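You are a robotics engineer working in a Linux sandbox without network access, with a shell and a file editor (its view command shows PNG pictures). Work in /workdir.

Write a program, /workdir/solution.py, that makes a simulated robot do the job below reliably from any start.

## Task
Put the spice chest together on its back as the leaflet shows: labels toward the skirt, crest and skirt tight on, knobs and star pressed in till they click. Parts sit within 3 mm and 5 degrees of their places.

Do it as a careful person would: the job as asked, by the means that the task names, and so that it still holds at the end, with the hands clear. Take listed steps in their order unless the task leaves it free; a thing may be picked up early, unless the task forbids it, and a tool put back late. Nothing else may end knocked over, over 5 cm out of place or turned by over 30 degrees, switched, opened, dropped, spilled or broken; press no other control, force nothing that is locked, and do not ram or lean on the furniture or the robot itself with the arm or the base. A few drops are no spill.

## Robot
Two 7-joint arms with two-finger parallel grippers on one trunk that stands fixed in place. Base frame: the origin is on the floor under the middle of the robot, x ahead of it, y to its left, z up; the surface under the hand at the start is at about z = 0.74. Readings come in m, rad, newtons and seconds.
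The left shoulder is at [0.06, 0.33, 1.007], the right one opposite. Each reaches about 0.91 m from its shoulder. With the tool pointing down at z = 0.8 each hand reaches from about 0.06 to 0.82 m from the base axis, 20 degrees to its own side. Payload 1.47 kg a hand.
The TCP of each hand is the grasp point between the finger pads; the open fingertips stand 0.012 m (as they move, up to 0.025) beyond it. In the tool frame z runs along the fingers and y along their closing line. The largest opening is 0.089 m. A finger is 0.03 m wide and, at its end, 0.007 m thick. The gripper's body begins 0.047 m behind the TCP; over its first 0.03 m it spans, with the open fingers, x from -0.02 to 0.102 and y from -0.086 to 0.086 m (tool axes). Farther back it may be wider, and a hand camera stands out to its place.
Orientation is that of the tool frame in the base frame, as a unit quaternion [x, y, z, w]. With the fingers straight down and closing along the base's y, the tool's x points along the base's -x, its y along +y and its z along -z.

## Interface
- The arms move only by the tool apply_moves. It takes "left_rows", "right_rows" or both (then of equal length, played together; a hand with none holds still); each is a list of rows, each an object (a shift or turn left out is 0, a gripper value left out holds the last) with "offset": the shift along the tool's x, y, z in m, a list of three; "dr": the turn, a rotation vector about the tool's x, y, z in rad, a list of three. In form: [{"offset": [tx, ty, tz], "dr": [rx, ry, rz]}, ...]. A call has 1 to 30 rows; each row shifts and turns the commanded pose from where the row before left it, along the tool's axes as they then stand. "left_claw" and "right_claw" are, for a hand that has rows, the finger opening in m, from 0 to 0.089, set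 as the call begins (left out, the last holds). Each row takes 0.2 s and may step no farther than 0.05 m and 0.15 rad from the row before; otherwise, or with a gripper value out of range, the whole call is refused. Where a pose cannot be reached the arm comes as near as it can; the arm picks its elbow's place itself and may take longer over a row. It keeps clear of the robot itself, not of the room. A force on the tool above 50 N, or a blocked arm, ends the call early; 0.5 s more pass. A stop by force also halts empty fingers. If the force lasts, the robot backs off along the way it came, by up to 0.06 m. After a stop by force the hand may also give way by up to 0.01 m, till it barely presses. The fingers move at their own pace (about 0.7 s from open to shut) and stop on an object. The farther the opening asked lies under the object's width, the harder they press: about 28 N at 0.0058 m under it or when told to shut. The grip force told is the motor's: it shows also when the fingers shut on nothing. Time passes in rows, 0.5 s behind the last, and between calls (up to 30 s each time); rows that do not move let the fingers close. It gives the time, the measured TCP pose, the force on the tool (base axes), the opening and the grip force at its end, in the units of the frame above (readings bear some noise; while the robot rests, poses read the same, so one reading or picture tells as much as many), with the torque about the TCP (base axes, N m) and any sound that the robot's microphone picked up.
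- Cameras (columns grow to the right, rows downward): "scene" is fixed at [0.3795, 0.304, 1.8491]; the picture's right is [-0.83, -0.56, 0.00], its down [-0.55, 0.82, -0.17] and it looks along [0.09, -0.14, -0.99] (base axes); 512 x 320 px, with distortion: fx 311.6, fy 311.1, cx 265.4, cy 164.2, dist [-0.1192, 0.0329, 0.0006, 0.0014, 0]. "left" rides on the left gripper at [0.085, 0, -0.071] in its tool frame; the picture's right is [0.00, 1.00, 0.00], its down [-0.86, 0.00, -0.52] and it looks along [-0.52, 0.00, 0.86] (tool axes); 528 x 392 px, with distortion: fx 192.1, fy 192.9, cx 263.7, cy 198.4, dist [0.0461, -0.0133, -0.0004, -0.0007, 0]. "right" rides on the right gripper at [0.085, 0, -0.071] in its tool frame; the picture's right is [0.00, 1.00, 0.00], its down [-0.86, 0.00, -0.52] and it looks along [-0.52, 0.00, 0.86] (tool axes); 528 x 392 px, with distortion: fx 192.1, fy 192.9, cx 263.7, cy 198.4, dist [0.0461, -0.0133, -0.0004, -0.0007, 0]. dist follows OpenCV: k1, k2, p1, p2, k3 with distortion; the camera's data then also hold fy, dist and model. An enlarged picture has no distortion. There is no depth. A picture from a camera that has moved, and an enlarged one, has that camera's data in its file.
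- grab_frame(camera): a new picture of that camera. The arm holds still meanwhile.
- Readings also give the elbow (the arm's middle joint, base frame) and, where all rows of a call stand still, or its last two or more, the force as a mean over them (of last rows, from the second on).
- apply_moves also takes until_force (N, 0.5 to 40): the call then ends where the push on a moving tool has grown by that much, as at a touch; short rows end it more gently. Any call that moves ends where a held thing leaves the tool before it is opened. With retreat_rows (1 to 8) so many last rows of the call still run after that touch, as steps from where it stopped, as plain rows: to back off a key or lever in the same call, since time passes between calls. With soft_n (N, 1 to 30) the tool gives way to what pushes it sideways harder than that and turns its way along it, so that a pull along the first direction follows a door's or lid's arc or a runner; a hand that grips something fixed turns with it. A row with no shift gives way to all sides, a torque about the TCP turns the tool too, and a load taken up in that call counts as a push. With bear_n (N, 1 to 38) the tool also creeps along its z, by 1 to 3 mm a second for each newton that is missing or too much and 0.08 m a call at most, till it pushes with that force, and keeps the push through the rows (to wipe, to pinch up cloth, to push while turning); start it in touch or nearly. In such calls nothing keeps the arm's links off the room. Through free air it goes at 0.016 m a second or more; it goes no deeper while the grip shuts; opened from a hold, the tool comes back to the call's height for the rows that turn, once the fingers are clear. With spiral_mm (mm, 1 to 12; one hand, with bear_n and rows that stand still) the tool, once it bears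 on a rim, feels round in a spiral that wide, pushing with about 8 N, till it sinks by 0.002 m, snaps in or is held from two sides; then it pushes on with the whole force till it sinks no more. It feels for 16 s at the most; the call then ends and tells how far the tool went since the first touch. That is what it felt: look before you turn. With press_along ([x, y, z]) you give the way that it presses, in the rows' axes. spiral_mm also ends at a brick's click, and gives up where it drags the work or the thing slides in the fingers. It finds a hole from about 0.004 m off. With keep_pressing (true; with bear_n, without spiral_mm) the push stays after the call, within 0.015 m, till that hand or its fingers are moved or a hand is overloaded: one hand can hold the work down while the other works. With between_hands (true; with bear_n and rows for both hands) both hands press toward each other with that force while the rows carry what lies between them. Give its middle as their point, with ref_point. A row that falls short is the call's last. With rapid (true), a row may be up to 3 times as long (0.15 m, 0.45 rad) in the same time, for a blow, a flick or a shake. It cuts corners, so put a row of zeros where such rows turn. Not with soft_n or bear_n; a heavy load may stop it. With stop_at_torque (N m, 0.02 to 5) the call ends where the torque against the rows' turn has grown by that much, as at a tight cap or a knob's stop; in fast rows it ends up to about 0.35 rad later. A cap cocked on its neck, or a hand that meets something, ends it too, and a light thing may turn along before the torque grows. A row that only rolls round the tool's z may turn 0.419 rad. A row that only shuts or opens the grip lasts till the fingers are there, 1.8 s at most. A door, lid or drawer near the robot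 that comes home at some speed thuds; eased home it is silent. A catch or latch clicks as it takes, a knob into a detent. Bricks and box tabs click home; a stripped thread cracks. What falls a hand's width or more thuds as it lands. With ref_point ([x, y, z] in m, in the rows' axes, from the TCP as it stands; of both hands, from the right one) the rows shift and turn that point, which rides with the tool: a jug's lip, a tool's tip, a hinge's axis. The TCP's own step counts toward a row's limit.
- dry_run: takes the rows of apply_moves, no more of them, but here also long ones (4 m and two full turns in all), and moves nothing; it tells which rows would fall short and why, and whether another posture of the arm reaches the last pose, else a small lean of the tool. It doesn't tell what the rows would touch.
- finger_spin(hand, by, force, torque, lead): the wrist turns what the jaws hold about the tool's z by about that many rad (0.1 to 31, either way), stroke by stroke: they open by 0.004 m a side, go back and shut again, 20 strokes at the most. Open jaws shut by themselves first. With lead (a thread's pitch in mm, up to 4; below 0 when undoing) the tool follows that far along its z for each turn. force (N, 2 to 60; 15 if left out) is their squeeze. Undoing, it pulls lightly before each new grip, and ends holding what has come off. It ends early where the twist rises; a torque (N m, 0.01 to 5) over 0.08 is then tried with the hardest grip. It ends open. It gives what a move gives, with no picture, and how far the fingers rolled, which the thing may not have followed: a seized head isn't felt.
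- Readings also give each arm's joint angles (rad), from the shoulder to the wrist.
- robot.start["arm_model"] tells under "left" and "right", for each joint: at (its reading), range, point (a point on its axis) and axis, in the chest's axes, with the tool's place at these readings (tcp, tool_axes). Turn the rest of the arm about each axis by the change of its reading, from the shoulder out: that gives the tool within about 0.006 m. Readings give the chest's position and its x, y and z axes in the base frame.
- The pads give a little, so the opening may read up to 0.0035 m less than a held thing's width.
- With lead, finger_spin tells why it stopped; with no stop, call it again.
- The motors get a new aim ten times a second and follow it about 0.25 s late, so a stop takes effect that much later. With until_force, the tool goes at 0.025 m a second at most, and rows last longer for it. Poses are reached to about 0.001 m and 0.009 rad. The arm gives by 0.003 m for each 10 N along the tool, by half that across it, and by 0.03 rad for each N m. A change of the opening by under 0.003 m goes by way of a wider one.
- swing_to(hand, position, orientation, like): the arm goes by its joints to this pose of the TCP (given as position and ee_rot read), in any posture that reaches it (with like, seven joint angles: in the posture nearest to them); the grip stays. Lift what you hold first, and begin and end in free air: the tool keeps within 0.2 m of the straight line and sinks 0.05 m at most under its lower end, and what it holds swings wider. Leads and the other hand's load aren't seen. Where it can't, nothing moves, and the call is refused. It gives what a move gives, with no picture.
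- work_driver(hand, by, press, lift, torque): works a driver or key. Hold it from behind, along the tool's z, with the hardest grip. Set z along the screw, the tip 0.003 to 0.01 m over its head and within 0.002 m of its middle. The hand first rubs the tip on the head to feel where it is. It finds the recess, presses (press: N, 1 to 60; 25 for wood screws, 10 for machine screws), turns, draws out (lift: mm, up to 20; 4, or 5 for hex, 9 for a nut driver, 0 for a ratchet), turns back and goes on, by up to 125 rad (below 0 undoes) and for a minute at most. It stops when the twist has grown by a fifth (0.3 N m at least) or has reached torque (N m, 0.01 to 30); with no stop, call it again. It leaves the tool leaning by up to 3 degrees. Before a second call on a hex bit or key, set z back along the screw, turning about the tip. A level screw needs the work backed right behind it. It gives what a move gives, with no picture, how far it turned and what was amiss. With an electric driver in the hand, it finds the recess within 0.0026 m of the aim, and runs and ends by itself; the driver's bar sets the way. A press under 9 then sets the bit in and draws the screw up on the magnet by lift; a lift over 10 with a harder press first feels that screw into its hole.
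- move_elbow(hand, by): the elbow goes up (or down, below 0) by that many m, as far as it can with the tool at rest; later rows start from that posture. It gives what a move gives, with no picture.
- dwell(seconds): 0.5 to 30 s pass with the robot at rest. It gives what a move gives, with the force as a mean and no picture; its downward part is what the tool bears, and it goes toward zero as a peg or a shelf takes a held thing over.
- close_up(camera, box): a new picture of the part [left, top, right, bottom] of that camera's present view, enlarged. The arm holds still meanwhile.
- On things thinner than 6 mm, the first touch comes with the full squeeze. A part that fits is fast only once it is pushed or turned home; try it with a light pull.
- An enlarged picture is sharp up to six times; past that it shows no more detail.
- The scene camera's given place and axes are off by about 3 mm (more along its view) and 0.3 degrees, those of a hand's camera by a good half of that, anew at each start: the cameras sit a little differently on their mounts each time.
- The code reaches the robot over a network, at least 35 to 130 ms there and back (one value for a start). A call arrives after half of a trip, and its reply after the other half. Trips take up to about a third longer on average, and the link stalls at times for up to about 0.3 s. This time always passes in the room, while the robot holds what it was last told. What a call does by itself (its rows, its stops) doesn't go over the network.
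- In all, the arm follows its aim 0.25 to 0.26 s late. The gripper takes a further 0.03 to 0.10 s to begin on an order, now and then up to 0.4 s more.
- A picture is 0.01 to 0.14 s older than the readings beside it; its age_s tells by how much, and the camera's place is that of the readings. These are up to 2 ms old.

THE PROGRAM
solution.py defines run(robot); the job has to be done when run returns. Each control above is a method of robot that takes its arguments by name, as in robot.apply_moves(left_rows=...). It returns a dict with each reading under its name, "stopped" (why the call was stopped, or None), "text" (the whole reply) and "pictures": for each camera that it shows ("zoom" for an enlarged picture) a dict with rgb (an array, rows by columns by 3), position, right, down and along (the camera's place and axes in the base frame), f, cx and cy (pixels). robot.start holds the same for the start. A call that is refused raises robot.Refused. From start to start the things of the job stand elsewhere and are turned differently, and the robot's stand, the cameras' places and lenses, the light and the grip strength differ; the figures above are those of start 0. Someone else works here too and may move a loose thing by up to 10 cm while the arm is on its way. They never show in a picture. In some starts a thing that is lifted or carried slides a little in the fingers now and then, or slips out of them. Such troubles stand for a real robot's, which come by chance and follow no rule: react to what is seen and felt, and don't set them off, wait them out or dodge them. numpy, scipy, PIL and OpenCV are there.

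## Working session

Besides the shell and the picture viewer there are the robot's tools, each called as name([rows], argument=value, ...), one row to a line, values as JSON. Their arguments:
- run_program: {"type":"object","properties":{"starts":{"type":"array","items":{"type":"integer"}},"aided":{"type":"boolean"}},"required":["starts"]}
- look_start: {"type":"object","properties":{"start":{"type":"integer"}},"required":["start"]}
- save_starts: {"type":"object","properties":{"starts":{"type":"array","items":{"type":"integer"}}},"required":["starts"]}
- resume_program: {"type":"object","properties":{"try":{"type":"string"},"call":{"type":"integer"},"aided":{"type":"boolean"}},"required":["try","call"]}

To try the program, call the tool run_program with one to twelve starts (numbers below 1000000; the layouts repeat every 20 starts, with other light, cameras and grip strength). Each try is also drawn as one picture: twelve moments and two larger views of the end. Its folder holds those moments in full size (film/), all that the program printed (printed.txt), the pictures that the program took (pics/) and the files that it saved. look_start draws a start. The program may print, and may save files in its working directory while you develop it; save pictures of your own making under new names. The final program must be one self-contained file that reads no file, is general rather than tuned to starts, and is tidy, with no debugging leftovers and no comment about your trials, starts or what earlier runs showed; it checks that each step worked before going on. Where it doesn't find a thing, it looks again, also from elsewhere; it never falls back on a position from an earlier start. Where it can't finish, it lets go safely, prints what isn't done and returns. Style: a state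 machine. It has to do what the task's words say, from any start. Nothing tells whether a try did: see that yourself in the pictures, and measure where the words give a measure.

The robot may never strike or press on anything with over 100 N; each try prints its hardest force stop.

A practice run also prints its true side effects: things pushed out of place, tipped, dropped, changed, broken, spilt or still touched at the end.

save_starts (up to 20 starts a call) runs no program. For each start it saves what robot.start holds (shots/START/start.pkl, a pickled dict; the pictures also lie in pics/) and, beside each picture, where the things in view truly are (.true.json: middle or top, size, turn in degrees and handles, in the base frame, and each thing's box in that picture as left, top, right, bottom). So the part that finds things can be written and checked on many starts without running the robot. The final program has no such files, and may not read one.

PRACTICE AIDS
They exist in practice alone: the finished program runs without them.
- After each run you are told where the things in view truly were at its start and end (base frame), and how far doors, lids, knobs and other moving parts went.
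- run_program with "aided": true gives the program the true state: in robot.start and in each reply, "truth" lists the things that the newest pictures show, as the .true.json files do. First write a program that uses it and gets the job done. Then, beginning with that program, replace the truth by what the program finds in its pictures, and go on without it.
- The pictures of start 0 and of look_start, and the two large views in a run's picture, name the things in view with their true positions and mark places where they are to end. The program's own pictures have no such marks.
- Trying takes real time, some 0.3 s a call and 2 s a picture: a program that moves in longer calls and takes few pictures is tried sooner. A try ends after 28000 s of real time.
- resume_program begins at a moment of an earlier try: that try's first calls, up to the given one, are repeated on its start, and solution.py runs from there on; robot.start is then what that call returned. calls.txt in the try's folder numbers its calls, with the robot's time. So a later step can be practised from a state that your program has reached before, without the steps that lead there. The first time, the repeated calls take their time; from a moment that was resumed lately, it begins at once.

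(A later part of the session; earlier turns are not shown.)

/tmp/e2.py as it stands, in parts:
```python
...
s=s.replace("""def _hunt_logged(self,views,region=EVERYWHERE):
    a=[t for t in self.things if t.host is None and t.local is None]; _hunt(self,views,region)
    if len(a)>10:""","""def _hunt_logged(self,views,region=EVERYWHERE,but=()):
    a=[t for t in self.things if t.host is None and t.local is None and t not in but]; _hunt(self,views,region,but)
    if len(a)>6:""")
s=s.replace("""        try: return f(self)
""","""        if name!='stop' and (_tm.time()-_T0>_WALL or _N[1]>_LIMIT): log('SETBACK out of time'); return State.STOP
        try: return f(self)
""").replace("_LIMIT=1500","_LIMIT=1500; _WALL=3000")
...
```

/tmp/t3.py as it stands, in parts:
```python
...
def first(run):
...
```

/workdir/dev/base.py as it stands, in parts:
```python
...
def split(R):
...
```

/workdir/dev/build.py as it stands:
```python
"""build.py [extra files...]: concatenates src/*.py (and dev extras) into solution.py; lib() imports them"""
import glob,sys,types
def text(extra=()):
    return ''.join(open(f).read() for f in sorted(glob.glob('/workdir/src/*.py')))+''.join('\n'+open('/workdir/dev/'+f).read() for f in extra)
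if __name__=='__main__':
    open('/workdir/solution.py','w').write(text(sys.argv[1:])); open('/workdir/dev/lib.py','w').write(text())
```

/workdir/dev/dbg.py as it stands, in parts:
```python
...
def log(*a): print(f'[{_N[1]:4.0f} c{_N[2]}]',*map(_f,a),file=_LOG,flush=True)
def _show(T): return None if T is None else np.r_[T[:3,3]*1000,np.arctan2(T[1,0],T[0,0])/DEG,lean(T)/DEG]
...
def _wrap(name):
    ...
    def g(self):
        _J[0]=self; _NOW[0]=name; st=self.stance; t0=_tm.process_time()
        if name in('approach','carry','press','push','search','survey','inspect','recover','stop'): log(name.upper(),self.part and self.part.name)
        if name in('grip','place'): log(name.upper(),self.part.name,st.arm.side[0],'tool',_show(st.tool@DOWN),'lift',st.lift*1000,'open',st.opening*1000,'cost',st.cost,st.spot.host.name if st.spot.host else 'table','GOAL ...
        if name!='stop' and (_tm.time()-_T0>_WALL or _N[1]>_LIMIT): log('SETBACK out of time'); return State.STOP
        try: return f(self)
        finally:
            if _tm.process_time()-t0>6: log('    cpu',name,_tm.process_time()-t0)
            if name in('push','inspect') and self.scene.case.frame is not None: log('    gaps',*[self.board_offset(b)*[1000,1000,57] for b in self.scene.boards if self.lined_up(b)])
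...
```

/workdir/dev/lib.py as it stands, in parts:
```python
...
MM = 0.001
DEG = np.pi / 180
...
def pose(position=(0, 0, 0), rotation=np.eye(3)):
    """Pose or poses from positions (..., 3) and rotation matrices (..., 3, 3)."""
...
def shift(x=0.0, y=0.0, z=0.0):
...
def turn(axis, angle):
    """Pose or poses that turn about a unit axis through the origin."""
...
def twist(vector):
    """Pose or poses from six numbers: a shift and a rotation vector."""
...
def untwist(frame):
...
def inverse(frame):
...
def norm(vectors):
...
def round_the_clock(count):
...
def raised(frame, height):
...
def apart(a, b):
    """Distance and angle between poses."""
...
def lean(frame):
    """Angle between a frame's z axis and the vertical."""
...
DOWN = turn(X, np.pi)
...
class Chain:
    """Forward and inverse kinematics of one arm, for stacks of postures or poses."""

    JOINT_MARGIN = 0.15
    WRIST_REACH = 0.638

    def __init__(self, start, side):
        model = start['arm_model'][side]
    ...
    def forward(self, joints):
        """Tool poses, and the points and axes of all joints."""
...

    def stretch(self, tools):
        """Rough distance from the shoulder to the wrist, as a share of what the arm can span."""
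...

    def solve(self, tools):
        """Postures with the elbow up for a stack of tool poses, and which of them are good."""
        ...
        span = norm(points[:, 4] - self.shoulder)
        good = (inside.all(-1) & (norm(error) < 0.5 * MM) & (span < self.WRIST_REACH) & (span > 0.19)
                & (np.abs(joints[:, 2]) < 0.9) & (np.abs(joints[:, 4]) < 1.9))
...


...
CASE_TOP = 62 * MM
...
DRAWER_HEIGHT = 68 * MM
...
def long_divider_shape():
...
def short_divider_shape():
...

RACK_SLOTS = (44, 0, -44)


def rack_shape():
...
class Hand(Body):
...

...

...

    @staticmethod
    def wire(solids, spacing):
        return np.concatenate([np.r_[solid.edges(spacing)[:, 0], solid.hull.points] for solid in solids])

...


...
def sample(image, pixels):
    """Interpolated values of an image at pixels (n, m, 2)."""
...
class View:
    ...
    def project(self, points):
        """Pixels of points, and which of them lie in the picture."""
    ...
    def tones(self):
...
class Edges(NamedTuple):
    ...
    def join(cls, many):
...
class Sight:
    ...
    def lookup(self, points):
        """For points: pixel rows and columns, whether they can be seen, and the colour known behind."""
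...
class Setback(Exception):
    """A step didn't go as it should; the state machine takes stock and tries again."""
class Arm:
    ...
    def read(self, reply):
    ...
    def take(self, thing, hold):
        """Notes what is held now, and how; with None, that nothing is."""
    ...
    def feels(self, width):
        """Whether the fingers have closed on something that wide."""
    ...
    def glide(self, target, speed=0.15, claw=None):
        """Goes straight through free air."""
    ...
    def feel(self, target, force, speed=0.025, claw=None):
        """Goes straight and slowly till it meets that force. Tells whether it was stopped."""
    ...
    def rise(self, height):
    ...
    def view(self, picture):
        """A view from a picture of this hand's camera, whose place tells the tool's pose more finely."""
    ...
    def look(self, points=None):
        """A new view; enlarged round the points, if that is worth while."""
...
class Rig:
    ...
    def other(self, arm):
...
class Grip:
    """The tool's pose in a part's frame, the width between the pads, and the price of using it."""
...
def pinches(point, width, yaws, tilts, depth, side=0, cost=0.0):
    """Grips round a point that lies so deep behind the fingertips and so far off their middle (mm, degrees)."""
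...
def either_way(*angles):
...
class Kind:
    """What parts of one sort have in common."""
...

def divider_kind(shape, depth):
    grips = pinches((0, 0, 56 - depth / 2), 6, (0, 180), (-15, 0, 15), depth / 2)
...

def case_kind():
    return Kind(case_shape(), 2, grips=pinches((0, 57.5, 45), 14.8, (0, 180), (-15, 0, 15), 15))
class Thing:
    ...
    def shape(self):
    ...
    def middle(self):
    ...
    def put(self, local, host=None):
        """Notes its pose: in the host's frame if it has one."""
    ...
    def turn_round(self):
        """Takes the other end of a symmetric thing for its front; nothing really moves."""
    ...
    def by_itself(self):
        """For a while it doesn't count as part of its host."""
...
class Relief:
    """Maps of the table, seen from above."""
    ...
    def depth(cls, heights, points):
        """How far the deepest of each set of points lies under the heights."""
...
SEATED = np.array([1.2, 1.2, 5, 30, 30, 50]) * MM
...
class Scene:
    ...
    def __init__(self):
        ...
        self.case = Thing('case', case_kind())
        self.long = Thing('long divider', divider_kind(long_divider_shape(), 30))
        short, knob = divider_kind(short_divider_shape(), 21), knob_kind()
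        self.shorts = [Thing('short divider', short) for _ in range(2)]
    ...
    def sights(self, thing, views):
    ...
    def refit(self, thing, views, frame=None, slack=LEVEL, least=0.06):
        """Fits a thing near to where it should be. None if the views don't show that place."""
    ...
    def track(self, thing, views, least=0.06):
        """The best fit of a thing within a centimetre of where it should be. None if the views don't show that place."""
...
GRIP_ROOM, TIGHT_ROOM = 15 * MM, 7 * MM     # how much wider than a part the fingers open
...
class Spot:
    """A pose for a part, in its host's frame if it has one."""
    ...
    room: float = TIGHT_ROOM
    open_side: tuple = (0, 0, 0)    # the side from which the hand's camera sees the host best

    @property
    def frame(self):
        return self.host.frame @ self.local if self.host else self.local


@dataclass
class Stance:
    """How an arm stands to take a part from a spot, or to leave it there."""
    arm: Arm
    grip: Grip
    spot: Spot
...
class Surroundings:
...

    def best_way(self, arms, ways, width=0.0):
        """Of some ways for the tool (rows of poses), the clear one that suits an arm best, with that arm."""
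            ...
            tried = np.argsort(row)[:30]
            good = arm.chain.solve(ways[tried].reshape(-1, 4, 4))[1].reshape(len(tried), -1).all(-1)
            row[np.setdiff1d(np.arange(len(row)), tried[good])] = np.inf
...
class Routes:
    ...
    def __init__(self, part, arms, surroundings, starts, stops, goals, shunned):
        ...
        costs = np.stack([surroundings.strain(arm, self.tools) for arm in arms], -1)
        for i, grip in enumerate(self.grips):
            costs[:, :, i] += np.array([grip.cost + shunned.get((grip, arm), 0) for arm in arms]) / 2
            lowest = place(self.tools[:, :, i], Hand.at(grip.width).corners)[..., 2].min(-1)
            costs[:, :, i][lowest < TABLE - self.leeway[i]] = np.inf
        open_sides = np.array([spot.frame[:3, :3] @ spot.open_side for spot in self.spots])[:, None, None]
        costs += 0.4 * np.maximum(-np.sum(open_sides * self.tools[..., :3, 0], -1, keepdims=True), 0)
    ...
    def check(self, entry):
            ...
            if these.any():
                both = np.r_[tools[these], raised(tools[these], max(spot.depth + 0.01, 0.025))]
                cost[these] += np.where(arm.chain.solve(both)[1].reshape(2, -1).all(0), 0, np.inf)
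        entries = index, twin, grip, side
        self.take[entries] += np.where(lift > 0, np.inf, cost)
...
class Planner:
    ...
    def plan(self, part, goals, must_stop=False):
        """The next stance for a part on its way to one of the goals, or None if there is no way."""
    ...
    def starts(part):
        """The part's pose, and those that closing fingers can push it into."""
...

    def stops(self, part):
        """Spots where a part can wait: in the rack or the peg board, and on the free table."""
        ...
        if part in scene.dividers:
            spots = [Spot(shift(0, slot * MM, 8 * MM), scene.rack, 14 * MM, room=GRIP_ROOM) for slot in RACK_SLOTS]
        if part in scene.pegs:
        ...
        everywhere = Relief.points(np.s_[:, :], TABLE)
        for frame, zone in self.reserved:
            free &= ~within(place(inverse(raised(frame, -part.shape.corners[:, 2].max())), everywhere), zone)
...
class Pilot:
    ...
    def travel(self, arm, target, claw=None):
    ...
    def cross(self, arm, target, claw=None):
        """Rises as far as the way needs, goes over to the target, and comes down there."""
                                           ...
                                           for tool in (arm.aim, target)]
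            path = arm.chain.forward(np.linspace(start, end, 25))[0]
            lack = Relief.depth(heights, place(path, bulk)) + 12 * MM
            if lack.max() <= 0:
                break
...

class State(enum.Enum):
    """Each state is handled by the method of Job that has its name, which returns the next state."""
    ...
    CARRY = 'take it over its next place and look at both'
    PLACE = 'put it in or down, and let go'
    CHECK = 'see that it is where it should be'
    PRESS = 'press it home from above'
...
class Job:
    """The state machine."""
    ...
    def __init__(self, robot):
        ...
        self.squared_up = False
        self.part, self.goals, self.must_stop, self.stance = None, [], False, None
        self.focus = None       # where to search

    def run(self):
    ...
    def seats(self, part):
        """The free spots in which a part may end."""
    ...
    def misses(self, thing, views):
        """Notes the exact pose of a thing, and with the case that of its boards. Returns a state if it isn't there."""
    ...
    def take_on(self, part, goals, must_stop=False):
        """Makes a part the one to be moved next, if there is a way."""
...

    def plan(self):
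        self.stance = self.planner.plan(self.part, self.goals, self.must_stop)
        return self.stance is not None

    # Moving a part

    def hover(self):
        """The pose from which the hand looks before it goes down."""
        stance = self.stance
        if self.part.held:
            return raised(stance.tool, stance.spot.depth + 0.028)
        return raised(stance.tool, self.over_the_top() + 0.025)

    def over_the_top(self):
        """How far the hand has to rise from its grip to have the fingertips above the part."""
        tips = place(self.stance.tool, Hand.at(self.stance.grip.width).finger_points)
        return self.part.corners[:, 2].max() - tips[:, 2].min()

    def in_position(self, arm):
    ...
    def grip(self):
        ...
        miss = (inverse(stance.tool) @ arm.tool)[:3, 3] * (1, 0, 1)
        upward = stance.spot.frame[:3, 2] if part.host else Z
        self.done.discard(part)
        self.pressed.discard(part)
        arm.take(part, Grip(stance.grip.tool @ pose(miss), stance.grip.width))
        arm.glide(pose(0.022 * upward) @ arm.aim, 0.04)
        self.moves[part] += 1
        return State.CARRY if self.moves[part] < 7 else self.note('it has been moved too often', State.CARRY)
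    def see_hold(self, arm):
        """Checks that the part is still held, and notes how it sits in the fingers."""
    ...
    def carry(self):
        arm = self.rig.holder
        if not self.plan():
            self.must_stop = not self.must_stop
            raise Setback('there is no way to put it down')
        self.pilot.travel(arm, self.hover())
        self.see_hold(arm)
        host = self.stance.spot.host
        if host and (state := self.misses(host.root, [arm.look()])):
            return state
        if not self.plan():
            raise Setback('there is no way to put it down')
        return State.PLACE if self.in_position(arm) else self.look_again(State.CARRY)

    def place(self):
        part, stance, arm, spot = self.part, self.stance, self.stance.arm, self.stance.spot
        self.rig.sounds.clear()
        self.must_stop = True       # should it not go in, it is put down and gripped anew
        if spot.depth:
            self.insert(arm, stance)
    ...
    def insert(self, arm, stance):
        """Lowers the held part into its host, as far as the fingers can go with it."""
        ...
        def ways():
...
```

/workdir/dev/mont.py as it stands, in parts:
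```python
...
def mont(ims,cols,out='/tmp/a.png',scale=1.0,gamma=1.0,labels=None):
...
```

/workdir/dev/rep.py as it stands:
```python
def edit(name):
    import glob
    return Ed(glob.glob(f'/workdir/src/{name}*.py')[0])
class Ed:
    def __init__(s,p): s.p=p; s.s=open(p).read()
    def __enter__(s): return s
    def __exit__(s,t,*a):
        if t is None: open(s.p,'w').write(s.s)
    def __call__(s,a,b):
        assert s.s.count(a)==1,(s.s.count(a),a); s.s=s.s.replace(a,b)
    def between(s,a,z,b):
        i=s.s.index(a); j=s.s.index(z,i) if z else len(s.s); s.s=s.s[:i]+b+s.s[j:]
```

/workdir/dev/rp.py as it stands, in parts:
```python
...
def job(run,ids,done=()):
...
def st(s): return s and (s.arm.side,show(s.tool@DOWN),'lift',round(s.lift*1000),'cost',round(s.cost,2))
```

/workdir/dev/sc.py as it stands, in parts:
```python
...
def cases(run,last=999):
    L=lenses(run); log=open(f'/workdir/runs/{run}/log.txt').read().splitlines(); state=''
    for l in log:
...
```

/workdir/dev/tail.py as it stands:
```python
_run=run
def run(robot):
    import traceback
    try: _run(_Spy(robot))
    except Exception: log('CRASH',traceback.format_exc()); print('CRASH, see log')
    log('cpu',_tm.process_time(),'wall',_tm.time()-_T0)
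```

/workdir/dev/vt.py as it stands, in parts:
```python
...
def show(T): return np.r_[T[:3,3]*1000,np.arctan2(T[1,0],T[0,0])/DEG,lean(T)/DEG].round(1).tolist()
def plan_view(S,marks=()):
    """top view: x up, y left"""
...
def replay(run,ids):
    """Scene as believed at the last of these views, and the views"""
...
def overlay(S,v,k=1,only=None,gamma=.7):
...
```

```bash
cd /workdir && cp -r src /tmp/src_019
cat > /tmp/e1.py <<'E'
import sys; sys.path.insert(0,'/workdir/dev')
from rep import edit
with edit('20') as r:
    r("""    WRIST_REACH = 0.638
""","""    WRIST_REACH, FULL_REACH = 0.638, 0.6475     # from shoulder to wrist: with a margin, and stretched out
    UNDER_WRIST = np.array([(x, y, -62) for x in range(-60, 61, 20) for y in range(-60, 61, 20) if np.hypot(x, y) < 65]) * MM
""")
    r("""    def stretch(self, tools):""","""    def under_wrist(self, joints):
        \"\"\"Points on the underside of the wrist, which hangs low when the tool leans outward.\"\"\"
        return self.forward(joints)[1][..., 5, None, :] + self.UNDER_WRIST

    def stretch(self, tools):""")
    r("def solve(self, tools):","def solve(self, tools, reach=WRIST_REACH):")
    r("(span < self.WRIST_REACH)","(span < reach)")
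with edit('55') as r:
    r.between("def divider_kind","def case_kind",'''def divider_kind(shape, depth, aside):
    """A standing divider is pinched by its faces; one that lies flat is spanned from edge to edge, off its middle."""
    grips = pinches((0, 0, 56 - depth / 2), 6, (0, 180), (-15, 0, 15), depth / 2)
    for x in (-aside, aside):
        grips += [Grip(turn(X, -np.pi / 2) @ grip.tool, grip.width) for grip in pinches((x, -28, 0), 56, (0, 180), 0, 1.5)]
    return Kind(shape, 2, ((90, 0),), grips, (X, 7), (1,))


''')
with edit('60') as r:
    r("divider_kind(long_divider_shape(), 30)","divider_kind(long_divider_shape(), 30, 55)")
    r("divider_kind(short_divider_shape(), 21)","divider_kind(short_divider_shape(), 21, 36)")
with edit('65') as r:
    r("""    open_side: tuple = (0, 0, 0)    # the side from which the hand's camera sees the host best

    @property
    def frame(self):
        return self.host.frame @ self.local if self.host else self.local
""","""    open_side: tuple = (0, 0, 0)    # the side from which the hand's camera sees the host best
    reach: float = Chain.WRIST_REACH
    giver: Arm = None           # the arm that holds the part out to the other one here

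    @property
    def frame(self):
        return self.host.frame @ self.local if self.host else self.local

    def way_out(self, distance):
        \"\"\"The shift that takes a part up from here.\"\"\"
        return pose(distance * (self.frame[:3, 2] if self.depth else Z))
""")
    r("""    def best_way(self, arms, ways, width=0.0):""","""    def reaches(self, arm, tools, reach=Chain.WRIST_REACH):
        \"\"\"Which poses an arm can take with its wrist clear.\"\"\"
        joints, good = arm.chain.solve(tools, reach)
        return good & (Relief.depth(self.near, arm.chain.under_wrist(joints)) < -15 * MM)

    def best_way(self, arms, ways, width=0.0):""")
    r("good = arm.chain.solve(ways[tried].reshape(-1, 4, 4))[1].reshape(len(tried), -1).all(-1)",
      "good = self.reaches(arm, ways[tried].reshape(-1, 4, 4)).reshape(len(tried), -1).all(-1)")
    r("""        open_sides = np.array(""","""        costs += np.array([[0 if spot.giver in (None, arm) else np.inf for arm in arms] for spot in self.spots])[:, None, None]
        open_sides = np.array(""")
    r("""                both = np.r_[tools[these], raised(tools[these], max(spot.depth + 0.01, 0.025))]
                cost[these] += np.where(arm.chain.solve(both)[1].reshape(2, -1).all(0), 0, np.inf)
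""","""                both = np.r_[tools[these], spot.way_out(max(spot.depth + 0.01, 0.025)) @ tools[these]]
                cost[these] += np.where(self.surroundings.reaches(arm, both, spot.reach).reshape(2, -1).all(0), 0, np.inf)
""")
    r.between("    @staticmethod\n    def starts(part):","    def stops(self, part):",'''    def starts(self, part):
        """The part's pose, and those that closing fingers can push it into.

        A divider jams if it is leaned far in its rack, so there the arm rather stretches out fully.
        """
        racked = part.host is self.scene.rack
        axis, most = part.kind.give if lean(part.frame) < 0.2 else (part.frame[2, :3], 30)
        pivot = shift(z=RACK_DEPTH / 2) if racked else pose(part.shape.middle)
        return [Spot(part.frame @ pivot @ turn(axis, share * most * DEG) @ inverse(pivot), depth=RACK_DEPTH * racked,
                     cost=cost + 0.2 * (share != 0) + (1.2 if racked else 0.6) * abs(share),
                     room=room + 0.045 * abs(share) * most * DEG, reach=Chain.FULL_REACH if racked else Chain.WRIST_REACH)
                for share in (np.linspace(-1, 1, 29 if racked else 7) if most else [0])
                for room, cost in ((GRIP_ROOM, 0), (TIGHT_ROOM, 0.2))]

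''')
    r("scene.rack, 14 * MM, room=GRIP_ROOM)","scene.rack, RACK_DEPTH, room=GRIP_ROOM)")
    r("for frame, zone in self.reserved:","for frame, zone in self.reserved if part not in scene.dividers else []:")
with edit('30') as r:
    r("RACK_SLOTS = (44, 0, -44)\n","RACK_SLOTS = (44, 0, -44)\nRACK_DEPTH = 14 * MM\n")
with edit('70') as r:
    r("""            path = arm.chain.forward(np.linspace(start, end, 25))[0]
            lack = Relief.depth(heights, place(path, bulk)) + 12 * MM
""","""            postures = np.linspace(start, end, 25)
            path = arm.chain.forward(postures)[0]
            lack = np.maximum(Relief.depth(heights, place(path, bulk)) + 12 * MM,
                              Relief.depth(heights, arm.chain.under_wrist(postures)) + 5 * MM)
""")
with edit('80') as r:
    r("""    PLACE = 'put it in or down, and let go'
""","""    HAND_OVER = 'pass a divider that lay flat to the other hand, which pinches its faces'
    LEVEL = 'set a divider straight in the fingers'
    PLACE = 'put it in or down, and let go'
""")
    r("""        self.part, self.goals, self.must_stop, self.stance = None, [], False, None
""","""        self.part, self.goals, self.must_stop, self.stance = None, [], False, None
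        self.tumbled = self.crooked = False
""")
    r("""    def plan(self):
        self.stance = self.planner.plan(self.part, self.goals, self.must_stop)
        return self.stance is not None
""","""    def plan(self):
        \"\"\"Finds the next stance. A drawer that has fallen over is stood up first, so that its label can be seen.\"\"\"
        scene, part, goals = self.scene, self.part, self.goals
        if not part.held:
            self.tumbled = lean(part.frame) > 0.2
        if self.tumbled and part in scene.drawers:
            goals = [spot for spot in self.planner.stops(part) if lean(spot.frame) < 0.2]
        if self.tumbled and part in scene.dividers:
            goals = self.meeting_spots()
        self.stance = self.planner.plan(part, goals, self.must_stop)
        return self.stance is not None

    def meeting_spots(self):
        \"\"\"Where a flat divider can be held out, with its upper edge toward an arm that reaches the case.\"\"\"
        spans = [norm((self.scene.case.middle - arm.chain.shoulder)[:2]) for arm in self.rig.arms]
        return [Spot(MEETING @ turn(X, -np.sign(arm.chain.shoulder[1]) * np.pi / 2), giver=self.rig.other(arm))
                for arm, span in zip(self.rig.arms, spans) if span <= max(min(spans), 0.64)]
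""")
    r("""        upward = stance.spot.frame[:3, 2] if part.host else Z
""","")
    r("""        arm.glide(pose(0.022 * upward) @ arm.aim, 0.04)
""","""        self.crooked = False
        arm.glide(stance.spot.way_out(0.022) @ arm.aim, 0.04)
""")
    r("""        arm = self.rig.holder
        if not self.plan():
            self.must_stop = not self.must_stop
            raise Setback('there is no way to put it down')
        self.pilot.travel(arm, self.hover())
        self.see_hold(arm)
""","""        arm = self.rig.holder
        if self.crooked:
            return State.LEVEL
        if not self.plan():
            self.must_stop = not self.must_stop
            raise Setback('there is no way to put it down')
        self.pilot.travel(arm, self.hover())
        self.see_hold(arm)
        if self.stance.spot.giver:
            return State.HAND_OVER
""")
    r("""    def place(self):
        part, stance, arm, spot = self.part, self.stance, self.stance.arm, self.stance.spot
        self.rig.sounds.clear()
        self.must_stop = True       # should it not go in, it is put down and gripped anew
""","""    def hand_over(self):
        part, giver = self.part, self.rig.holder
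        taker = self.rig.other(giver)
        offered = MEETING @ turn(X, -np.sign(taker.chain.shoulder[1]) * np.pi / 4) @ self.stance.twin
        aside = shift(x=-0.25 * giver.hold.tool[0, 3])
        grips = [Grip(aside @ grip.tool, grip.width) for grip in part.kind.grips if lean(grip.tool @ DOWN) < 0.1]
        joints, good = taker.chain.solve(offered @ np.array([grip.tool for grip in grips]))
        grip, back = grips[np.argmin(np.abs(joints[:, 6]) + 10 * ~good)], shift(z=-0.09)
        giver.glide(offered @ giver.hold.tool)
        tool, opening = part.frame @ grip.tool, grip.width + 0.02
        self.pilot.cross(taker, tool @ back, opening)
        if not taker.feel([tool @ shift(z=-0.035), tool], 5):
            taker.grip(0)
        if not taker.feels(grip.width):
            taker.grip(opening)
            taker.glide(tool @ back)
            raise Setback('the other hand did not get hold of it')
        hold = Grip(grip.tool @ pose((inverse(tool) @ taker.tool)[:3, 3] * (1, 0, 1)), grip.width)
        giver.grip(giver.width + GRIP_ROOM)
        giver.take(None, None)
        taker.take(part, hold)
        self.tumbled = self.must_stop = False
        giver.glide(giver.aim @ back)
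        return State.CARRY

    def level(self):
        \"\"\"Sets the divider's lower edge on the rim of the case, where it swivels level and shows how far it has slid.\"\"\"
        part, arm, case = self.part, self.rig.holder, self.scene.case
        self.crooked = False
        rim = shift(y=57.5 * MM) if part is self.scene.long else shift(x=97.2 * MM) @ turn(Z, np.pi / 2)
        stance = self.planner.plan(part, [Spot(raised(twin @ rim, CASE_TOP), case) for twin in case.kind.twins])
        if stance is None or stance.spot.host is not case:
            return State.CARRY
        self.pilot.travel(arm, raised(stance.tool, 0.04))
        if state := self.misses(case, [arm.look()]):
            self.crooked = True
            return state
        if not arm.feel([raised(stance.tool, 0.035), raised(stance.tool, -0.02)], 9, 0.015):
            raise Setback('it did not meet the rim of the case')
        arm.take(part, Grip(inverse(stance.spot.frame @ stance.twin) @ arm.tool, arm.hold.width))
        arm.rise(0.03)
        return State.CARRY

    def place(self):
        part, stance, arm, spot = self.part, self.stance, self.stance.arm, self.stance.spot
        self.rig.sounds.clear()
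        # Should it not go in, a divider is levelled; anything else is put down and gripped anew.
        self.crooked = part in self.scene.dividers and not self.tumbled
        self.must_stop = not self.crooked
""")
    r("""class State(enum.Enum):""","""MEETING = shift(0.48, 0, 0.97)      # where one hand passes a part to the other


class State(enum.Enum):""")
E
python /tmp/e1.py && python dev/build.py dbg.py tail.py && cat > /tmp/t13.py <<'E'
import sys; sys.path.insert(0,'/workdir/dev')
from rp import *
np.set_printoptions(precision=2,suppress=True)
for run,i in (('019_start28',25),('019_start18',21),('019_start21',18)):
    J,S,V=job(run,[i]); t=time.time(); J.take_on(S.long,J.seats(S.long)); s=J.stance
    print(run,st(s),'roll',lean(s.spot.frame)/DEG,time.time()-t)
J,S,V=job('019_start26',[16]); print(show(S.long.frame),show(S.case.frame)); t=time.time(); J.take_on(S.long,J.seats(S.long)); print(st(J.stance),time.time()-t)
for part in (S.long,S.shorts[0]):
  for spot in [Spot(MEETING @ turn(X, -np.sign(arm.chain.shoulder[1]) * np.pi / 2), giver=J.rig.other(arm)) for arm in J.rig.arms]:
    giver=spot.giver; taker=J.rig.other(giver)
    for twin in part.kind.twins:
        for g in part.kind.grips[6:]:
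            T=spot.frame@twin@g.tool
            if T[2,2]<0:
                off=MEETING @ turn(X, -np.sign(taker.chain.shoulder[1]) * np.pi / 4) @ twin
                q,ok=giver.chain.solve(np.array([T,off@g.tool])); q2,ok2=taker.chain.solve(off@np.array([x.tool for x in part.kind.grips if lean(x.tool@DOWN)<.1]))
                if part is S.long: print(giver.side,ok,q[:,4:].ravel(),ok2,q2[:,4:].ravel())
E
python /tmp/t13.py
```

```text
019_start28 ('left', [800.5, 382.2, 797.9, 91.2, 15.6], 'lift', 0, 'cost', np.float64(1.71)) roll 4.503128775692836 0.5672006607055664
019_start18 ('left', [801.0, 433.1, 797.9, 91.3, 15.8], 'lift', 0, 'cost', np.float64(1.79)) roll 5.011123728335183 0.31118345260620117
019_start21 ('left', [753.9, 532.2, 798.0, 90.1, 15.0], 'lift', 0, 'cost', np.float64(0.56)) roll 0.005925236040386647 0.15246009826660156
[635.0, 432.5, 742.9, 6.6, 90.0] [598.2, 278.6, 739.3, 5.1, 0.0]
None 0.24370813369750977
right [ True False] [ 0.    1.3  -2.5   0.93  0.94  3.01] [False  True] [ 0.95  0.95  2.95  0.95  0.95 -0.19]
right [ True  True] [ 0.    1.3   0.65  0.93  0.94 -0.14] [False  True] [ 0.95  0.95  2.95  0.95  0.95 -0.19]
right [ True False] [ 0.    1.19 -2.37  0.98  0.81  3.03] [False  True] [ 0.95  0.95  2.95  0.95  0.95 -0.19]
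right [ True  True] [ 0.    1.19  0.78  0.98  0.81 -0.11] [False  True] [ 0.95  0.95  2.95  0.95  0.95 -0.19]
left [ True  True] [-0.    1.19  0.78  0.98  0.81 -0.11] [ True False] [ 0.95  0.95 -0.19  0.95  0.95  2.95]
left [ True False] [-0.    1.19 -2.37  0.98  0.81  3.03] [ True False] [ 0.95  0.95 -0.19  0.95  0.95  2.95]
left [ True  True] [-0.    1.3   0.65  0.93  0.94 -0.14] [ True False] [ 0.95  0.95 -0.19  0.95  0.95  2.95]
left [ True False] [-0.    1.3  -2.5   0.93  0.94  3.01] [ True False] [ 0.95  0.95 -0.19  0.95  0.95  2.95]
```

```bash
cd /workdir && cat > /tmp/t14.py <<'E'
import sys; sys.path.insert(0,'/workdir/dev')
from rp import *
for run in sorted(glob.glob('/workdir/runs/019_*')):
    L=open(run+'/log.txt').read(); out=[]
    for m in re.finditer(r'PLACE (\w+ drawer) .*GOAL\n(?:(?!.*APPROACH).*\n)*?.*fit \1 v (\d+)',L):
        S,(v,)=replay(run,[int(m[2])]); part=[t for t in S.drawers if t.name==m[1]][0]
        if part.host is None: continue
        with part.by_itself():
            a=S.refit(part,[v],slack=SEATED); b=S.refit(part,[v],part.frame@turn(Z,np.pi),slack=SEATED)
        if a: out.append(f'{m[1][:3]} {a.merit:.2f} {a.merit-b.merit:+.2f}')
    print(run[-2:],' | '.join(out))
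E
python /tmp/t14.py
```

```text
16 gre 1.13 +0.21 | red 1.06 +0.26 | blu 1.05 +0.34 | cre 0.97 +0.07 | bro 1.22 +0.30 | yel 1.23 +0.31
17 gre 1.11 +0.28 | blu 1.17 +0.43 | cre 1.02 +0.05 | bro 1.25 +0.34 | red 1.19 +0.31 | yel 1.22 +0.33
18 
19 red 1.16 +0.30 | bro 1.16 +0.25 | gre 1.06 +0.18 | cre 1.06 -0.12 | yel 1.24 +0.33 | blu 1.20 +0.37
21 red 1.20 +0.26 | blu 1.18 +0.37 | gre 1.20 +0.32 | bro 1.13 +0.19 | cre 1.17 +0.12 | yel 1.20 +0.32
22 blu 1.16 +0.39 | gre 1.25 +0.32 | red 1.24 +0.29 | bro 1.05 +0.24 | yel 1.17 +0.30 | cre 1.14 +0.19
24 gre 1.13 +0.28 | blu 1.05 +0.32 | bro 1.08 +0.21 | red 1.22 +0.39 | cre 1.16 +0.10 | yel 1.19 +0.33
25 gre 1.16 +0.34 | blu 1.08 +0.25 | bro 1.13 +0.30 | red 0.99 +0.20 | yel 1.04 +0.30 | cre 1.15 +0.21
26 
27 red 1.17 +0.26 | blu 1.17 +0.29 | gre 1.26 +0.29 | cre 1.06 +0.10 | bro 1.19 +0.34 | yel 1.25 +0.33
28 gre 1.13 +0.27 | bro 1.15 +0.26 | blu 1.21 +0.34 | red 1.28 +0.31 | cre 1.04 +0.14 | yel 1.25 +0.31
30 blu 1.06 +0.42 | gre 1.25 +0.30 | yel 1.19 +0.36 | cre 0.98 -0.01 | red 0.69 -0.20 | bro 1.21 +0.31
```

```bash
cd /workdir && cat > /tmp/e2.py <<'E'
import sys; sys.path.insert(0,'/workdir/dev')
from rep import edit
with edit('65') as r:
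    r("""        costs += np.array([[0 if spot.giver in (None, arm) else np.inf for arm in arms] for spot in self.spots])[:, None, None]
""","")
    r("""        for i, grip in enumerate(self.grips):
            costs[:, :, i] +=""","""        for i, spot in enumerate(self.spots):
            if spot.giver:
                costs[i] = np.inf
                costs[i, lean(self.tools[i] @ DOWN) < 50 * DEG, arms.index(spot.giver)] = 0
        for i, grip in enumerate(self.grips):
            costs[:, :, i] +=""")
with edit('80') as r:
    r("np.sign(arm.chain.shoulder[1]) * np.pi / 2), giver","np.sign(arm.chain.shoulder[1]) * np.pi / 4), giver")
    r("""        offered = MEETING @ turn(X, -np.sign(taker.chain.shoulder[1]) * np.pi / 4) @ self.stance.twin
""","")
    r("taker.chain.solve(offered @ np","taker.chain.solve(part.frame @ np")
    r("""        giver.glide(offered @ giver.hold.tool)
""","")
E
python /tmp/e2.py && python dev/build.py dbg.py tail.py && cat > /tmp/t13.py <<'E'
import sys; sys.path.insert(0,'/workdir/dev')
from rp import *
np.set_printoptions(precision=2,suppress=True)
J,S,V=job('019_start26',[16]); P=J.planner; part=S.long
print(st(P.plan(part,[Spot(raised(part.frame,.1))])))
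stops=P.stops(part); print(len(stops),[show(s.frame) for s in stops[:30:3]])
J.take_on(S.long,J.seats(S.long)); print(st(J.stance),J.meeting_spots())
im=plan_view(S,[s.frame[:3,3] for s in stops]); mont([im,cv2.resize(overlay(S,V[0]),(593,440))],2,scale=1)
E
python /tmp/t13.py
```

```text
None
27 [[704.4, 534.1, 748.1, -90.0, 0.0], [892.0, -70.0, 743.0, 90.0, 90.0], [939.8, -89.8, 743.0, -135.0, 90.0], [490.2, 110.2, 743.0, 135.0, 90.0], [568.0, 30.0, 743.0, -90.0, 90.0], [880.0, 8.0, 743.0, 0.0, 90.0], [880.0, -48.0, 743.0, 180.0, 90.0], [510.0, 468.0, 743.0, 0.0, 90.0], [510.0, 412.0, 743.0, 180.0, 90.0]]
None [Spot(local=array([[ 1.  ,  0.  ,  0.  ,  0.48],
       [ 0.  ,  0.71,  0.71,  0.  ],
       [ 0.  , -0.71,  0.71,  0.97],
       [ 0.  ,  0.  ,  0.  ,  1.  ]]), host=None, depth=0.0, drop=0.0, cost=0.0, room=0.007, open_side=(0, 0, 0), reach=0.638, giver=<lib.Arm object at 0x7f1326929e50>)]
```

View /tmp/a.png

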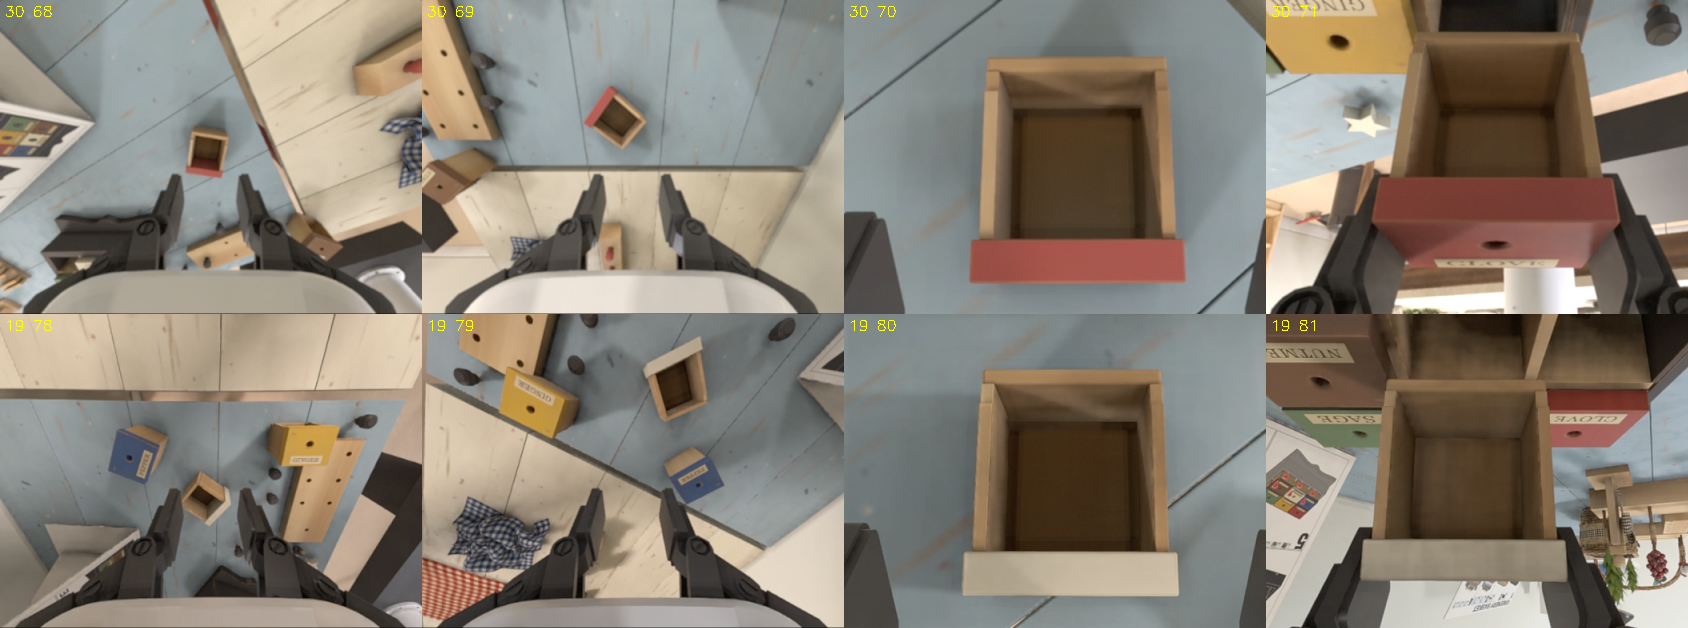

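```bash
cd /workdir && cat > /tmp/t15.py <<'E'
import sys; sys.path.insert(0,'/workdir/dev')
from rp import *
ring=np.r_[[(0,0,0)],place(round_the_clock(6),np.array([[1.8*MM,0,0]]))[:,0]]
def hole(S,part,frame,views):
    pts=place(frame@round_the_clock(2),ring+(0,4.3*MM,.068)); tot=0
    for v in views:
        px,ins=v.project(pts); l=sample(v.tones()[...,0],px); tot+=l[1].mean()-l[0].mean()
    return tot
for run in sorted(glob.glob('/workdir/runs/019_*')):
    L=open(run+'/log.txt').read(); out=[];o2=[]
    for m in re.finditer(r'PLACE (\w+ drawer) .*GOAL\n(?:(?!.*APPROACH).*\n)*?.*fit \1 v (\d+)',L):
        S,(v,)=replay(run,[int(m[2])]); part=[t for t in S.drawers if t.name==m[1]][0]
        if part.host is None: continue
        with part.by_itself(): a=S.refit(part,[v],slack=SEATED)
        out.append(f'{m[1][:3]} {hole(S,part,a.frame,[v]):+.2f}')
    for m in re.finditer(r'APPROACH (cream drawer)\n(?:.* \. .*\n)*.*trk \1 v (\d+)',L):
        S,(v,)=replay(run,[int(m[2])]); part=[t for t in S.drawers if t.name==m[1]][0]
        if lean(part.frame)>.2: continue
        a=S.track(part,[v]); b=S.refit(part,[v],a.frame@turn(Z,np.pi)); o2.append(f'{a.merit-b.merit:+.2f}/{hole(S,part,a.frame,[v]):+.2f}')
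    ev=[]
    for m in re.finditer(r'GRIP (\w+)[^\n]*\n(?:(?!.*GRIP).*\n)*?.*?(hand [\w ]+? v \d+ \w+ \S+ \S+ \(\S+ \S+ (\S+)|slipped)',L):
        ev.append('X' if m[2]=='slipped' else f'{-float(m[3]):.0f}' if abs(float(m[3]))>2.4 else '.')
        if ev[-1]!='.': ev[-1]=m[1][:3]+ev[-1]
    print(run[-2:],' '.join(out),'|',*o2,'\n      ',' '.join(ev))
E
python /tmp/t15.py
```

```text
16 gre +1.67 red +1.53 blu +1.10 cre +1.24 bro +1.46 yel +1.89 | +0.19/+1.58 
       . . . . . . . . . . . . . bro4 . . . . . . . .
17 gre +1.87 blu +1.25 cre +1.64 bro +1.13 red +1.75 yel +1.77 | +0.16/+2.12 
       . . . . . . . . . . . . . . . . . . . . .
18  | 
       creX . . .
19 red +0.87 bro +1.12 gre +1.47 cre -0.85 yel +1.31 blu +1.80 | +0.14/+1.06 
       . . . . . . . broX broX . . . . . creX . . . . . . . . . . . .
21 red +1.81 blu +1.16 gre +1.51 bro +1.24 cre +1.83 yel +1.68 | +0.15/+1.89 
       . . . . sho13 cre3 . . . . . . . . . . . . . .
22 blu +1.96 gre +1.04 red +1.96 bro +1.75 yel +1.25 cre +1.66 | +0.15/+2.08 
       . . . . skiX . . . blu13 gre5 . broX . . . . . . . . . . .
24 gre +1.88 blu +1.72 bro +1.68 red +0.92 cre +2.06 yel +2.05 | +0.26/+1.97 
       . . sho6 . . . . . . . . . . . . . . . . .
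25 gre +0.78 blu +1.34 bro +0.62 red +1.61 yel +1.37 cre +2.08 | +0.18/+1.77 
       . . . . . . . . . . red4 . . . . . . . . .
26  | 
       lonX .
27 red +1.75 blu +0.98 gre +2.07 cre +0.97 bro +1.84 yel +1.81 | +0.22/+1.44 +0.14/+1.72 
       . . . . . . . . . . . greX . . . bro12 . . . . . . . . .
28 gre +1.77 bro +1.26 blu +2.23 red +1.74 cre +1.04 yel +2.25 | +0.18/+1.47 +0.16/+1.91 
       . . . lonX lonX lonX lon11 . . . . . . . . . blu3 . creX . . . . . . . . . . . .
30 blu +1.09 gre +1.52 yel +1.43 cre +1.81 red -1.28 bro +1.48 | +0.25/+0.66 
       . lon4 . . . . . . . . . redX . . . . . . . . . . .
```

```bash
cd /workdir && cat > /tmp/e3.py <<'E'
import sys; sys.path.insert(0,'/workdir/dev')
from rep import edit
with edit('55') as r:
    r("def divider_kind(shape, depth, aside):","def divider_kind(shape, depth, asides):")
    r("""    for x in (-aside, aside):
        grips += [Grip(turn(X, -np.pi / 2) @ grip.tool, grip.width) for grip in pinches((x, -28, 0), 56, (0, 180), 0, 1.5)]
""","""    for x in either_way(*asides):
        spans = pinches((x, -28, 0), 56, (0, 180), 0, 1.5, cost=0.01 * (abs(x) - min(asides)))
        grips += [Grip(turn(X, -np.pi / 2) @ grip.tool, grip.width, grip.cost) for grip in spans]
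""")
with edit('60') as r:
    r("30, 55)","30, (52, 70, 88))")
    r("21, 36)","21, (36, 48))")
    r("""    def review(self, views""",'''    def is_turned(self, drawer, views):
        """Whether a drawer's knob hole, which is dark and lies off the middle, shows on the wrong side of it."""
        patch = shift(0, 4.3 * MM, DRAWER_HEIGHT) @ round_the_clock(6) @ shift(x=1.8 * MM)
        points = place(drawer.frame @ round_the_clock(2), patch[:, :3, 3])
        contrast = 0
        for sight in self.sights(drawer.root, views):
            if sight.lookup(points)[2].all():
                light = sample(sight.view.tones()[..., 0], sight.view.project(points)[0]).mean(-1)
                contrast += light[0] - light[1]
        return contrast > 0.35

    def review(self, views''')
    r("""        if best.good:
            thing.put(best.frame)
        return best.good
""","""        if best.good:
            thing.put(best.frame)
            if thing in self.drawers and not thing.guests and lean(thing.frame) < 0.2 and self.is_turned(thing, views):
                thing.turn_round()
        return best.good
""")
with edit('80') as r:
    r("""            fit = self.scene.refit(part, views, slack=SEATED)
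        if not (fit and fit.good):
            return None
        offset = untwist(inverse(part.frame) @ fit.frame)
        turned = abs(offset[5]) > 4 * DEG and part not in self.scene.knobs
""","""            fit = scene.refit(part, views, slack=SEATED)
        if not (fit and fit.good):
            return None
        offset = untwist(inverse(part.frame) @ fit.frame)
        turned = abs(offset[5]) > 4 * DEG and part not in scene.knobs
        if part in scene.drawers and not part.guests:
            with part.by_itself():
                part.put(fit.frame)
                turned |= scene.is_turned(part, views)
""")
    r("""is turned in it.\"\"\"
""","""is turned in it.\"\"\"
        scene = self.scene
""")
    r("""                near = found is not None and lean(found) < 0.2 and norm(found[:2, 3] - part.frame[:2, 3]) < 7 * MM
""","""                near = (found is not None and norm(found[:2, 3] - part.frame[:2, 3]) < 7 * MM
                        and apart(found @ part.kind.twins, part.frame)[1].min() < 0.3)
""")
    r("aside = shift(x=-0.25 * giver.hold.tool[0, 3])","aside = shift(x=-8 * MM * np.sign(giver.hold.tool[0, 3]))")
E
python /tmp/e3.py && cat > dev/x_drop.py <<'E'
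# ---- practice hook: lets a part go during its first carry, ends the try once that part is in
import os as _os
_S=int(_os.getcwd().split('start')[-1]); _DROPPED=[]
_PLAN={_k:_v for _k,_v in PLAN}
_carry=Job.carry
def _carry_drop(self):
    name,u=_PLAN[_S]; arm=self.rig.holder
    if not _DROPPED and name in self.part.name and self.plan() and (self.stance.spot in self.goals):
        _DROPPED.append(self.part); a,b=raised(arm.aim,.05),raised(self.hover(),.01)
        if u<0:
            log('HOOK pivot'); self.pilot.travel(arm,self.hover()); off=self.part.frame[:3,0]*(.05 if 'short' in name else .09)+self.part.frame[:3,1]*.012
            T=pose(off*.25)@self.stance.tool; arm.glide(raised(T,.075)); arm.glide(raised(T,.056+u),.02); arm.glide(raised(T,.085)); return State.CARRY
        T=a@twist(untwist(inverse(a)@b)*u); T[2,3]=max(a[2,3],b[2,3])
        self.pilot.travel(arm,T); arm.grip(arm.width+.02); arm.grip(0); log('HOOK drop at',_show(self.part.frame)); raise Setback('hook')
    return _carry(self)
Job.carry=_carry_drop
_choose=Job.choose
def _choose_end(self):
    if _DROPPED and (_DROPPED[0] in self.done): log('HOOK recovered'); return State.STOP
    return _choose(self)
Job.choose=_choose_end
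E
cat > dev/x_plan.py <<'E'
PLAN=[(40,('long',.1)),(41,('long',.3)),(42,('long',.5)),(43,('long',.75)),(44,('long',1)),(45,('short',.05)),(46,('short',.3)),(47,('short',.55)),(49,('short',.9)),(48,('long',-.012)),(58,('short',-.012)),(50,('short',.15))]
E
sed -i "s/'approach','carry','press'/'approach','carry','hand_over','level','press'/" dev/dbg.py; python dev/build.py dbg.py x_plan.py x_drop.py tail.py && python /tmp/t13.py | cut -c1-150 | head -3; sed -i 's/\[16\]/[14]/' /tmp/t13.py;  python /tmp/t13.py | cut -c1-150 | head -3
```

```text
('left', [707.8, 412.7, 763.1, 6.6, 0.0], 'lift', 0, 'cost', np.float64(0.42))
27 [[704.4, 534.1, 748.1, -90.0, 0.0], [892.0, -70.0, 743.0, 90.0, 90.0], [939.8, -89.8, 743.0, -135.0, 90.0], [490.2, 110.2, 743.0, 135.0, 90.0], [56
('left', [707.8, 412.7, 763.1, 6.6, 0.0], 'lift', 0, 'cost', np.float64(1.85)) [Spot(local=array([[ 1.  ,  0.  ,  0.  ,  0.48],Traceback (most recent call last):
  File "/tmp/t13.py", line 5, in <module>
    print(st(P.plan(part,[Spot(raised(part.frame,.1))])))
                               ~~~~~~^^^^^^^^^^^^^^^
  File "/workdir/dev/lib.py", line 104, in raised
    return shift(z=height) @ frame
           ~~~~~~~~~~~~~~~~^~~~~~~
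ValueError: matmul: Input operand 1 does not have enough dimensions (has 0, gufunc core with signature (n?,k),(k,m?)->(n?,m?) requires 1)
```

run_program(starts=[41,48], aided=true)

```text
start 41: the program ran to its end; ended at 405 s after 199 calls; force stops 0; side effects: none; picture: runs/021_start41/film.png
truly, at the start (base frame, m): black spice chest case middle [0.615, 0.235, 0.771], turned -90.0 degrees; long slotted divider middle [0.754, 0.535, 0.776], turned -90.0 degrees; short slotted divider middle [0.666, 0.535, 0.776], turned -90.0 degrees; short slotted divider middle [0.71, 0.535, 0.776], turned -90.0 degrees; red spice drawer middle [0.746, 0.2, 0.774], turned 133.0 degrees; yellow spice drawer middle [0.568, -0.144, 0.774], turned -63.0 degrees; green spice drawer middle [0.68, -0.011, 0.774], turned 93.0 degrees; blue spice drawer middle [0.474, 0.1, 0.774], turned 96.0 degrees; cream spice drawer middle [0.771, -0.04, 0.774], turned 85.0 degrees; brown spice drawer middle [0.592, -0.016, 0.774], turned -144.0 degrees; arched crest board middle [0.552, 0.502, 0.748], turned 97.0 degrees; scalloped skirt board middle [0.448, 0.511, 0.748], turned 83.0 degrees; wooden drawer knob middle [0.745, -0.106, 0.754], turned -44.0 degrees; wooden drawer knob middle [0.474, 0.209, 0.754], turned 155.0 degrees; wooden drawer knob middle [0.799, 0.094, 0.754], turned 77.0 degrees; wooden drawer knob middle [0.753, -0.158, 0.754], turned -69.0 degrees
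truly, at the end (base frame, m): black spice chest case middle [0.621, 0.248, 0.771], turned 0.0 degrees; long slotted divider middle [0.694, 0.429, 0.772], turned -115.0 degrees; short slotted divider middle [0.666, 0.535, 0.776], turned -90.0 degrees; short slotted divider middle [0.708, 0.535, 0.776], turned -90.0 degrees; red spice drawer middle [0.451, 0.36, 0.774], turned 180.0 degrees; yellow spice drawer middle [0.568, -0.144, 0.774], turned -63.0 degrees; green spice drawer middle [0.68, -0.011, 0.774], turned 93.0 degrees; blue spice drawer middle [0.474, 0.1, 0.774], turned 96.0 degrees; cream spice drawer middle [0.771, -0.04, 0.774], turned 85.0 degrees; brown spice drawer middle [0.592, -0.016, 0.774], turned -144.0 degrees; arched crest board middle [0.552, 0.502, 0.748], turned 97.0 degrees; scalloped skirt board middle [0.448, 0.511, 0.748], turned 83.0 degrees; wooden drawer knob middle [0.745, -0.106, 0.754], turned -44.0 degrees; wooden drawer knob middle [0.474, 0.209, 0.754], turned 155.0 degrees; wooden drawer knob middle [0.799, 0.094, 0.754], turned 77.0 degrees; wooden drawer knob middle [0.753, -0.158, 0.754], turned -69.0 degrees
Not done: long divider, short divider, short divider, crest, skirt, red drawer, yellow drawer, green drawer, blue drawer, cream drawer, brown drawer, star, knob, knob, knob, knob, knob, knob

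start 48: the program ran to its end; ended at 309 s after 155 calls; force stops 0; side effects: none; picture: runs/021_start48/film.png
truly, at the start (base frame, m): black spice chest case middle [0.684, 0.152, 0.771], turned -89.0 degrees; long slotted divider middle [0.804, 0.385, 0.776], turned -90.0 degrees; short slotted divider middle [0.716, 0.385, 0.776], turned -90.0 degrees; short slotted divider middle [0.76, 0.385, 0.776], turned -90.0 degrees; red spice drawer middle [0.694, -0.205, 0.774], turned -100.0 degrees; yellow spice drawer middle [0.695, -0.29, 0.774], turned 15.0 degrees; green spice drawer middle [0.509, -0.05, 0.774], turned -135.0 degrees; blue spice drawer middle [0.758, -0.022, 0.774], turned 14.0 degrees; cream spice drawer middle [0.784, -0.218, 0.774], turned 169.0 degrees; brown spice drawer middle [0.655, -0.07, 0.774], turned -14.0 degrees; arched crest board middle [0.637, 0.381, 0.748], turned -88.0 degrees; scalloped skirt board middle [0.538, 0.432, 0.748], turned -85.0 degrees; wooden drawer knob middle [0.574, 0.216, 0.754], turned -148.0 degrees; wooden drawer knob middle [0.545, 0.15, 0.754], turned 110.0 degrees; wooden drawer knob middle [0.636, -0.135, 0.754], turned -98.0 degrees; wooden drawer knob middle [0.53, 0.095, 0.754], turned 113.0 degrees
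truly, at the end (base frame, m): black spice chest case middle [0.588, 0.185, 0.771], turned 0.0 degrees; long slotted divider middle [0.588, 0.185, 0.774], turned -180.0 degrees; short slotted divider middle [0.716, 0.385, 0.776], turned -90.0 degrees; short slotted divider middle [0.76, 0.385, 0.776], turned -90.0 degrees; red spice drawer middle [0.694, -0.205, 0.774], turned -100.0 degrees; yellow spice drawer middle [0.695, -0.29, 0.774], turned 15.0 degrees; green spice drawer middle [0.509, -0.05, 0.774], turned -135.0 degrees; blue spice drawer middle [0.758, -0.022, 0.774], turned 14.0 degrees; cream spice drawer middle [0.784, -0.218, 0.774], turned 169.0 degrees; brown spice drawer middle [0.655, -0.07, 0.774], turned -14.0 degrees; arched crest board middle [0.637, 0.381, 0.748], turned -88.0 degrees; scalloped skirt board middle [0.538, 0.432, 0.748], turned -85.0 degrees; wooden drawer knob middle [0.515, -0.193, 0.764], turned 150.0 degrees; wooden drawer knob middle [0.54, -0.125, 0.764], turned 118.0 degrees; wooden drawer knob middle [0.636, -0.135, 0.754], turned -98.0 degrees; wooden drawer knob middle [0.53, 0.095, 0.754], turned 113.0 degrees
Not done: short divider, short divider, crest, skirt, red drawer, yellow drawer, green drawer, blue drawer, cream drawer, brown drawer, star, knob, knob, knob, knob, knob, knob
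```

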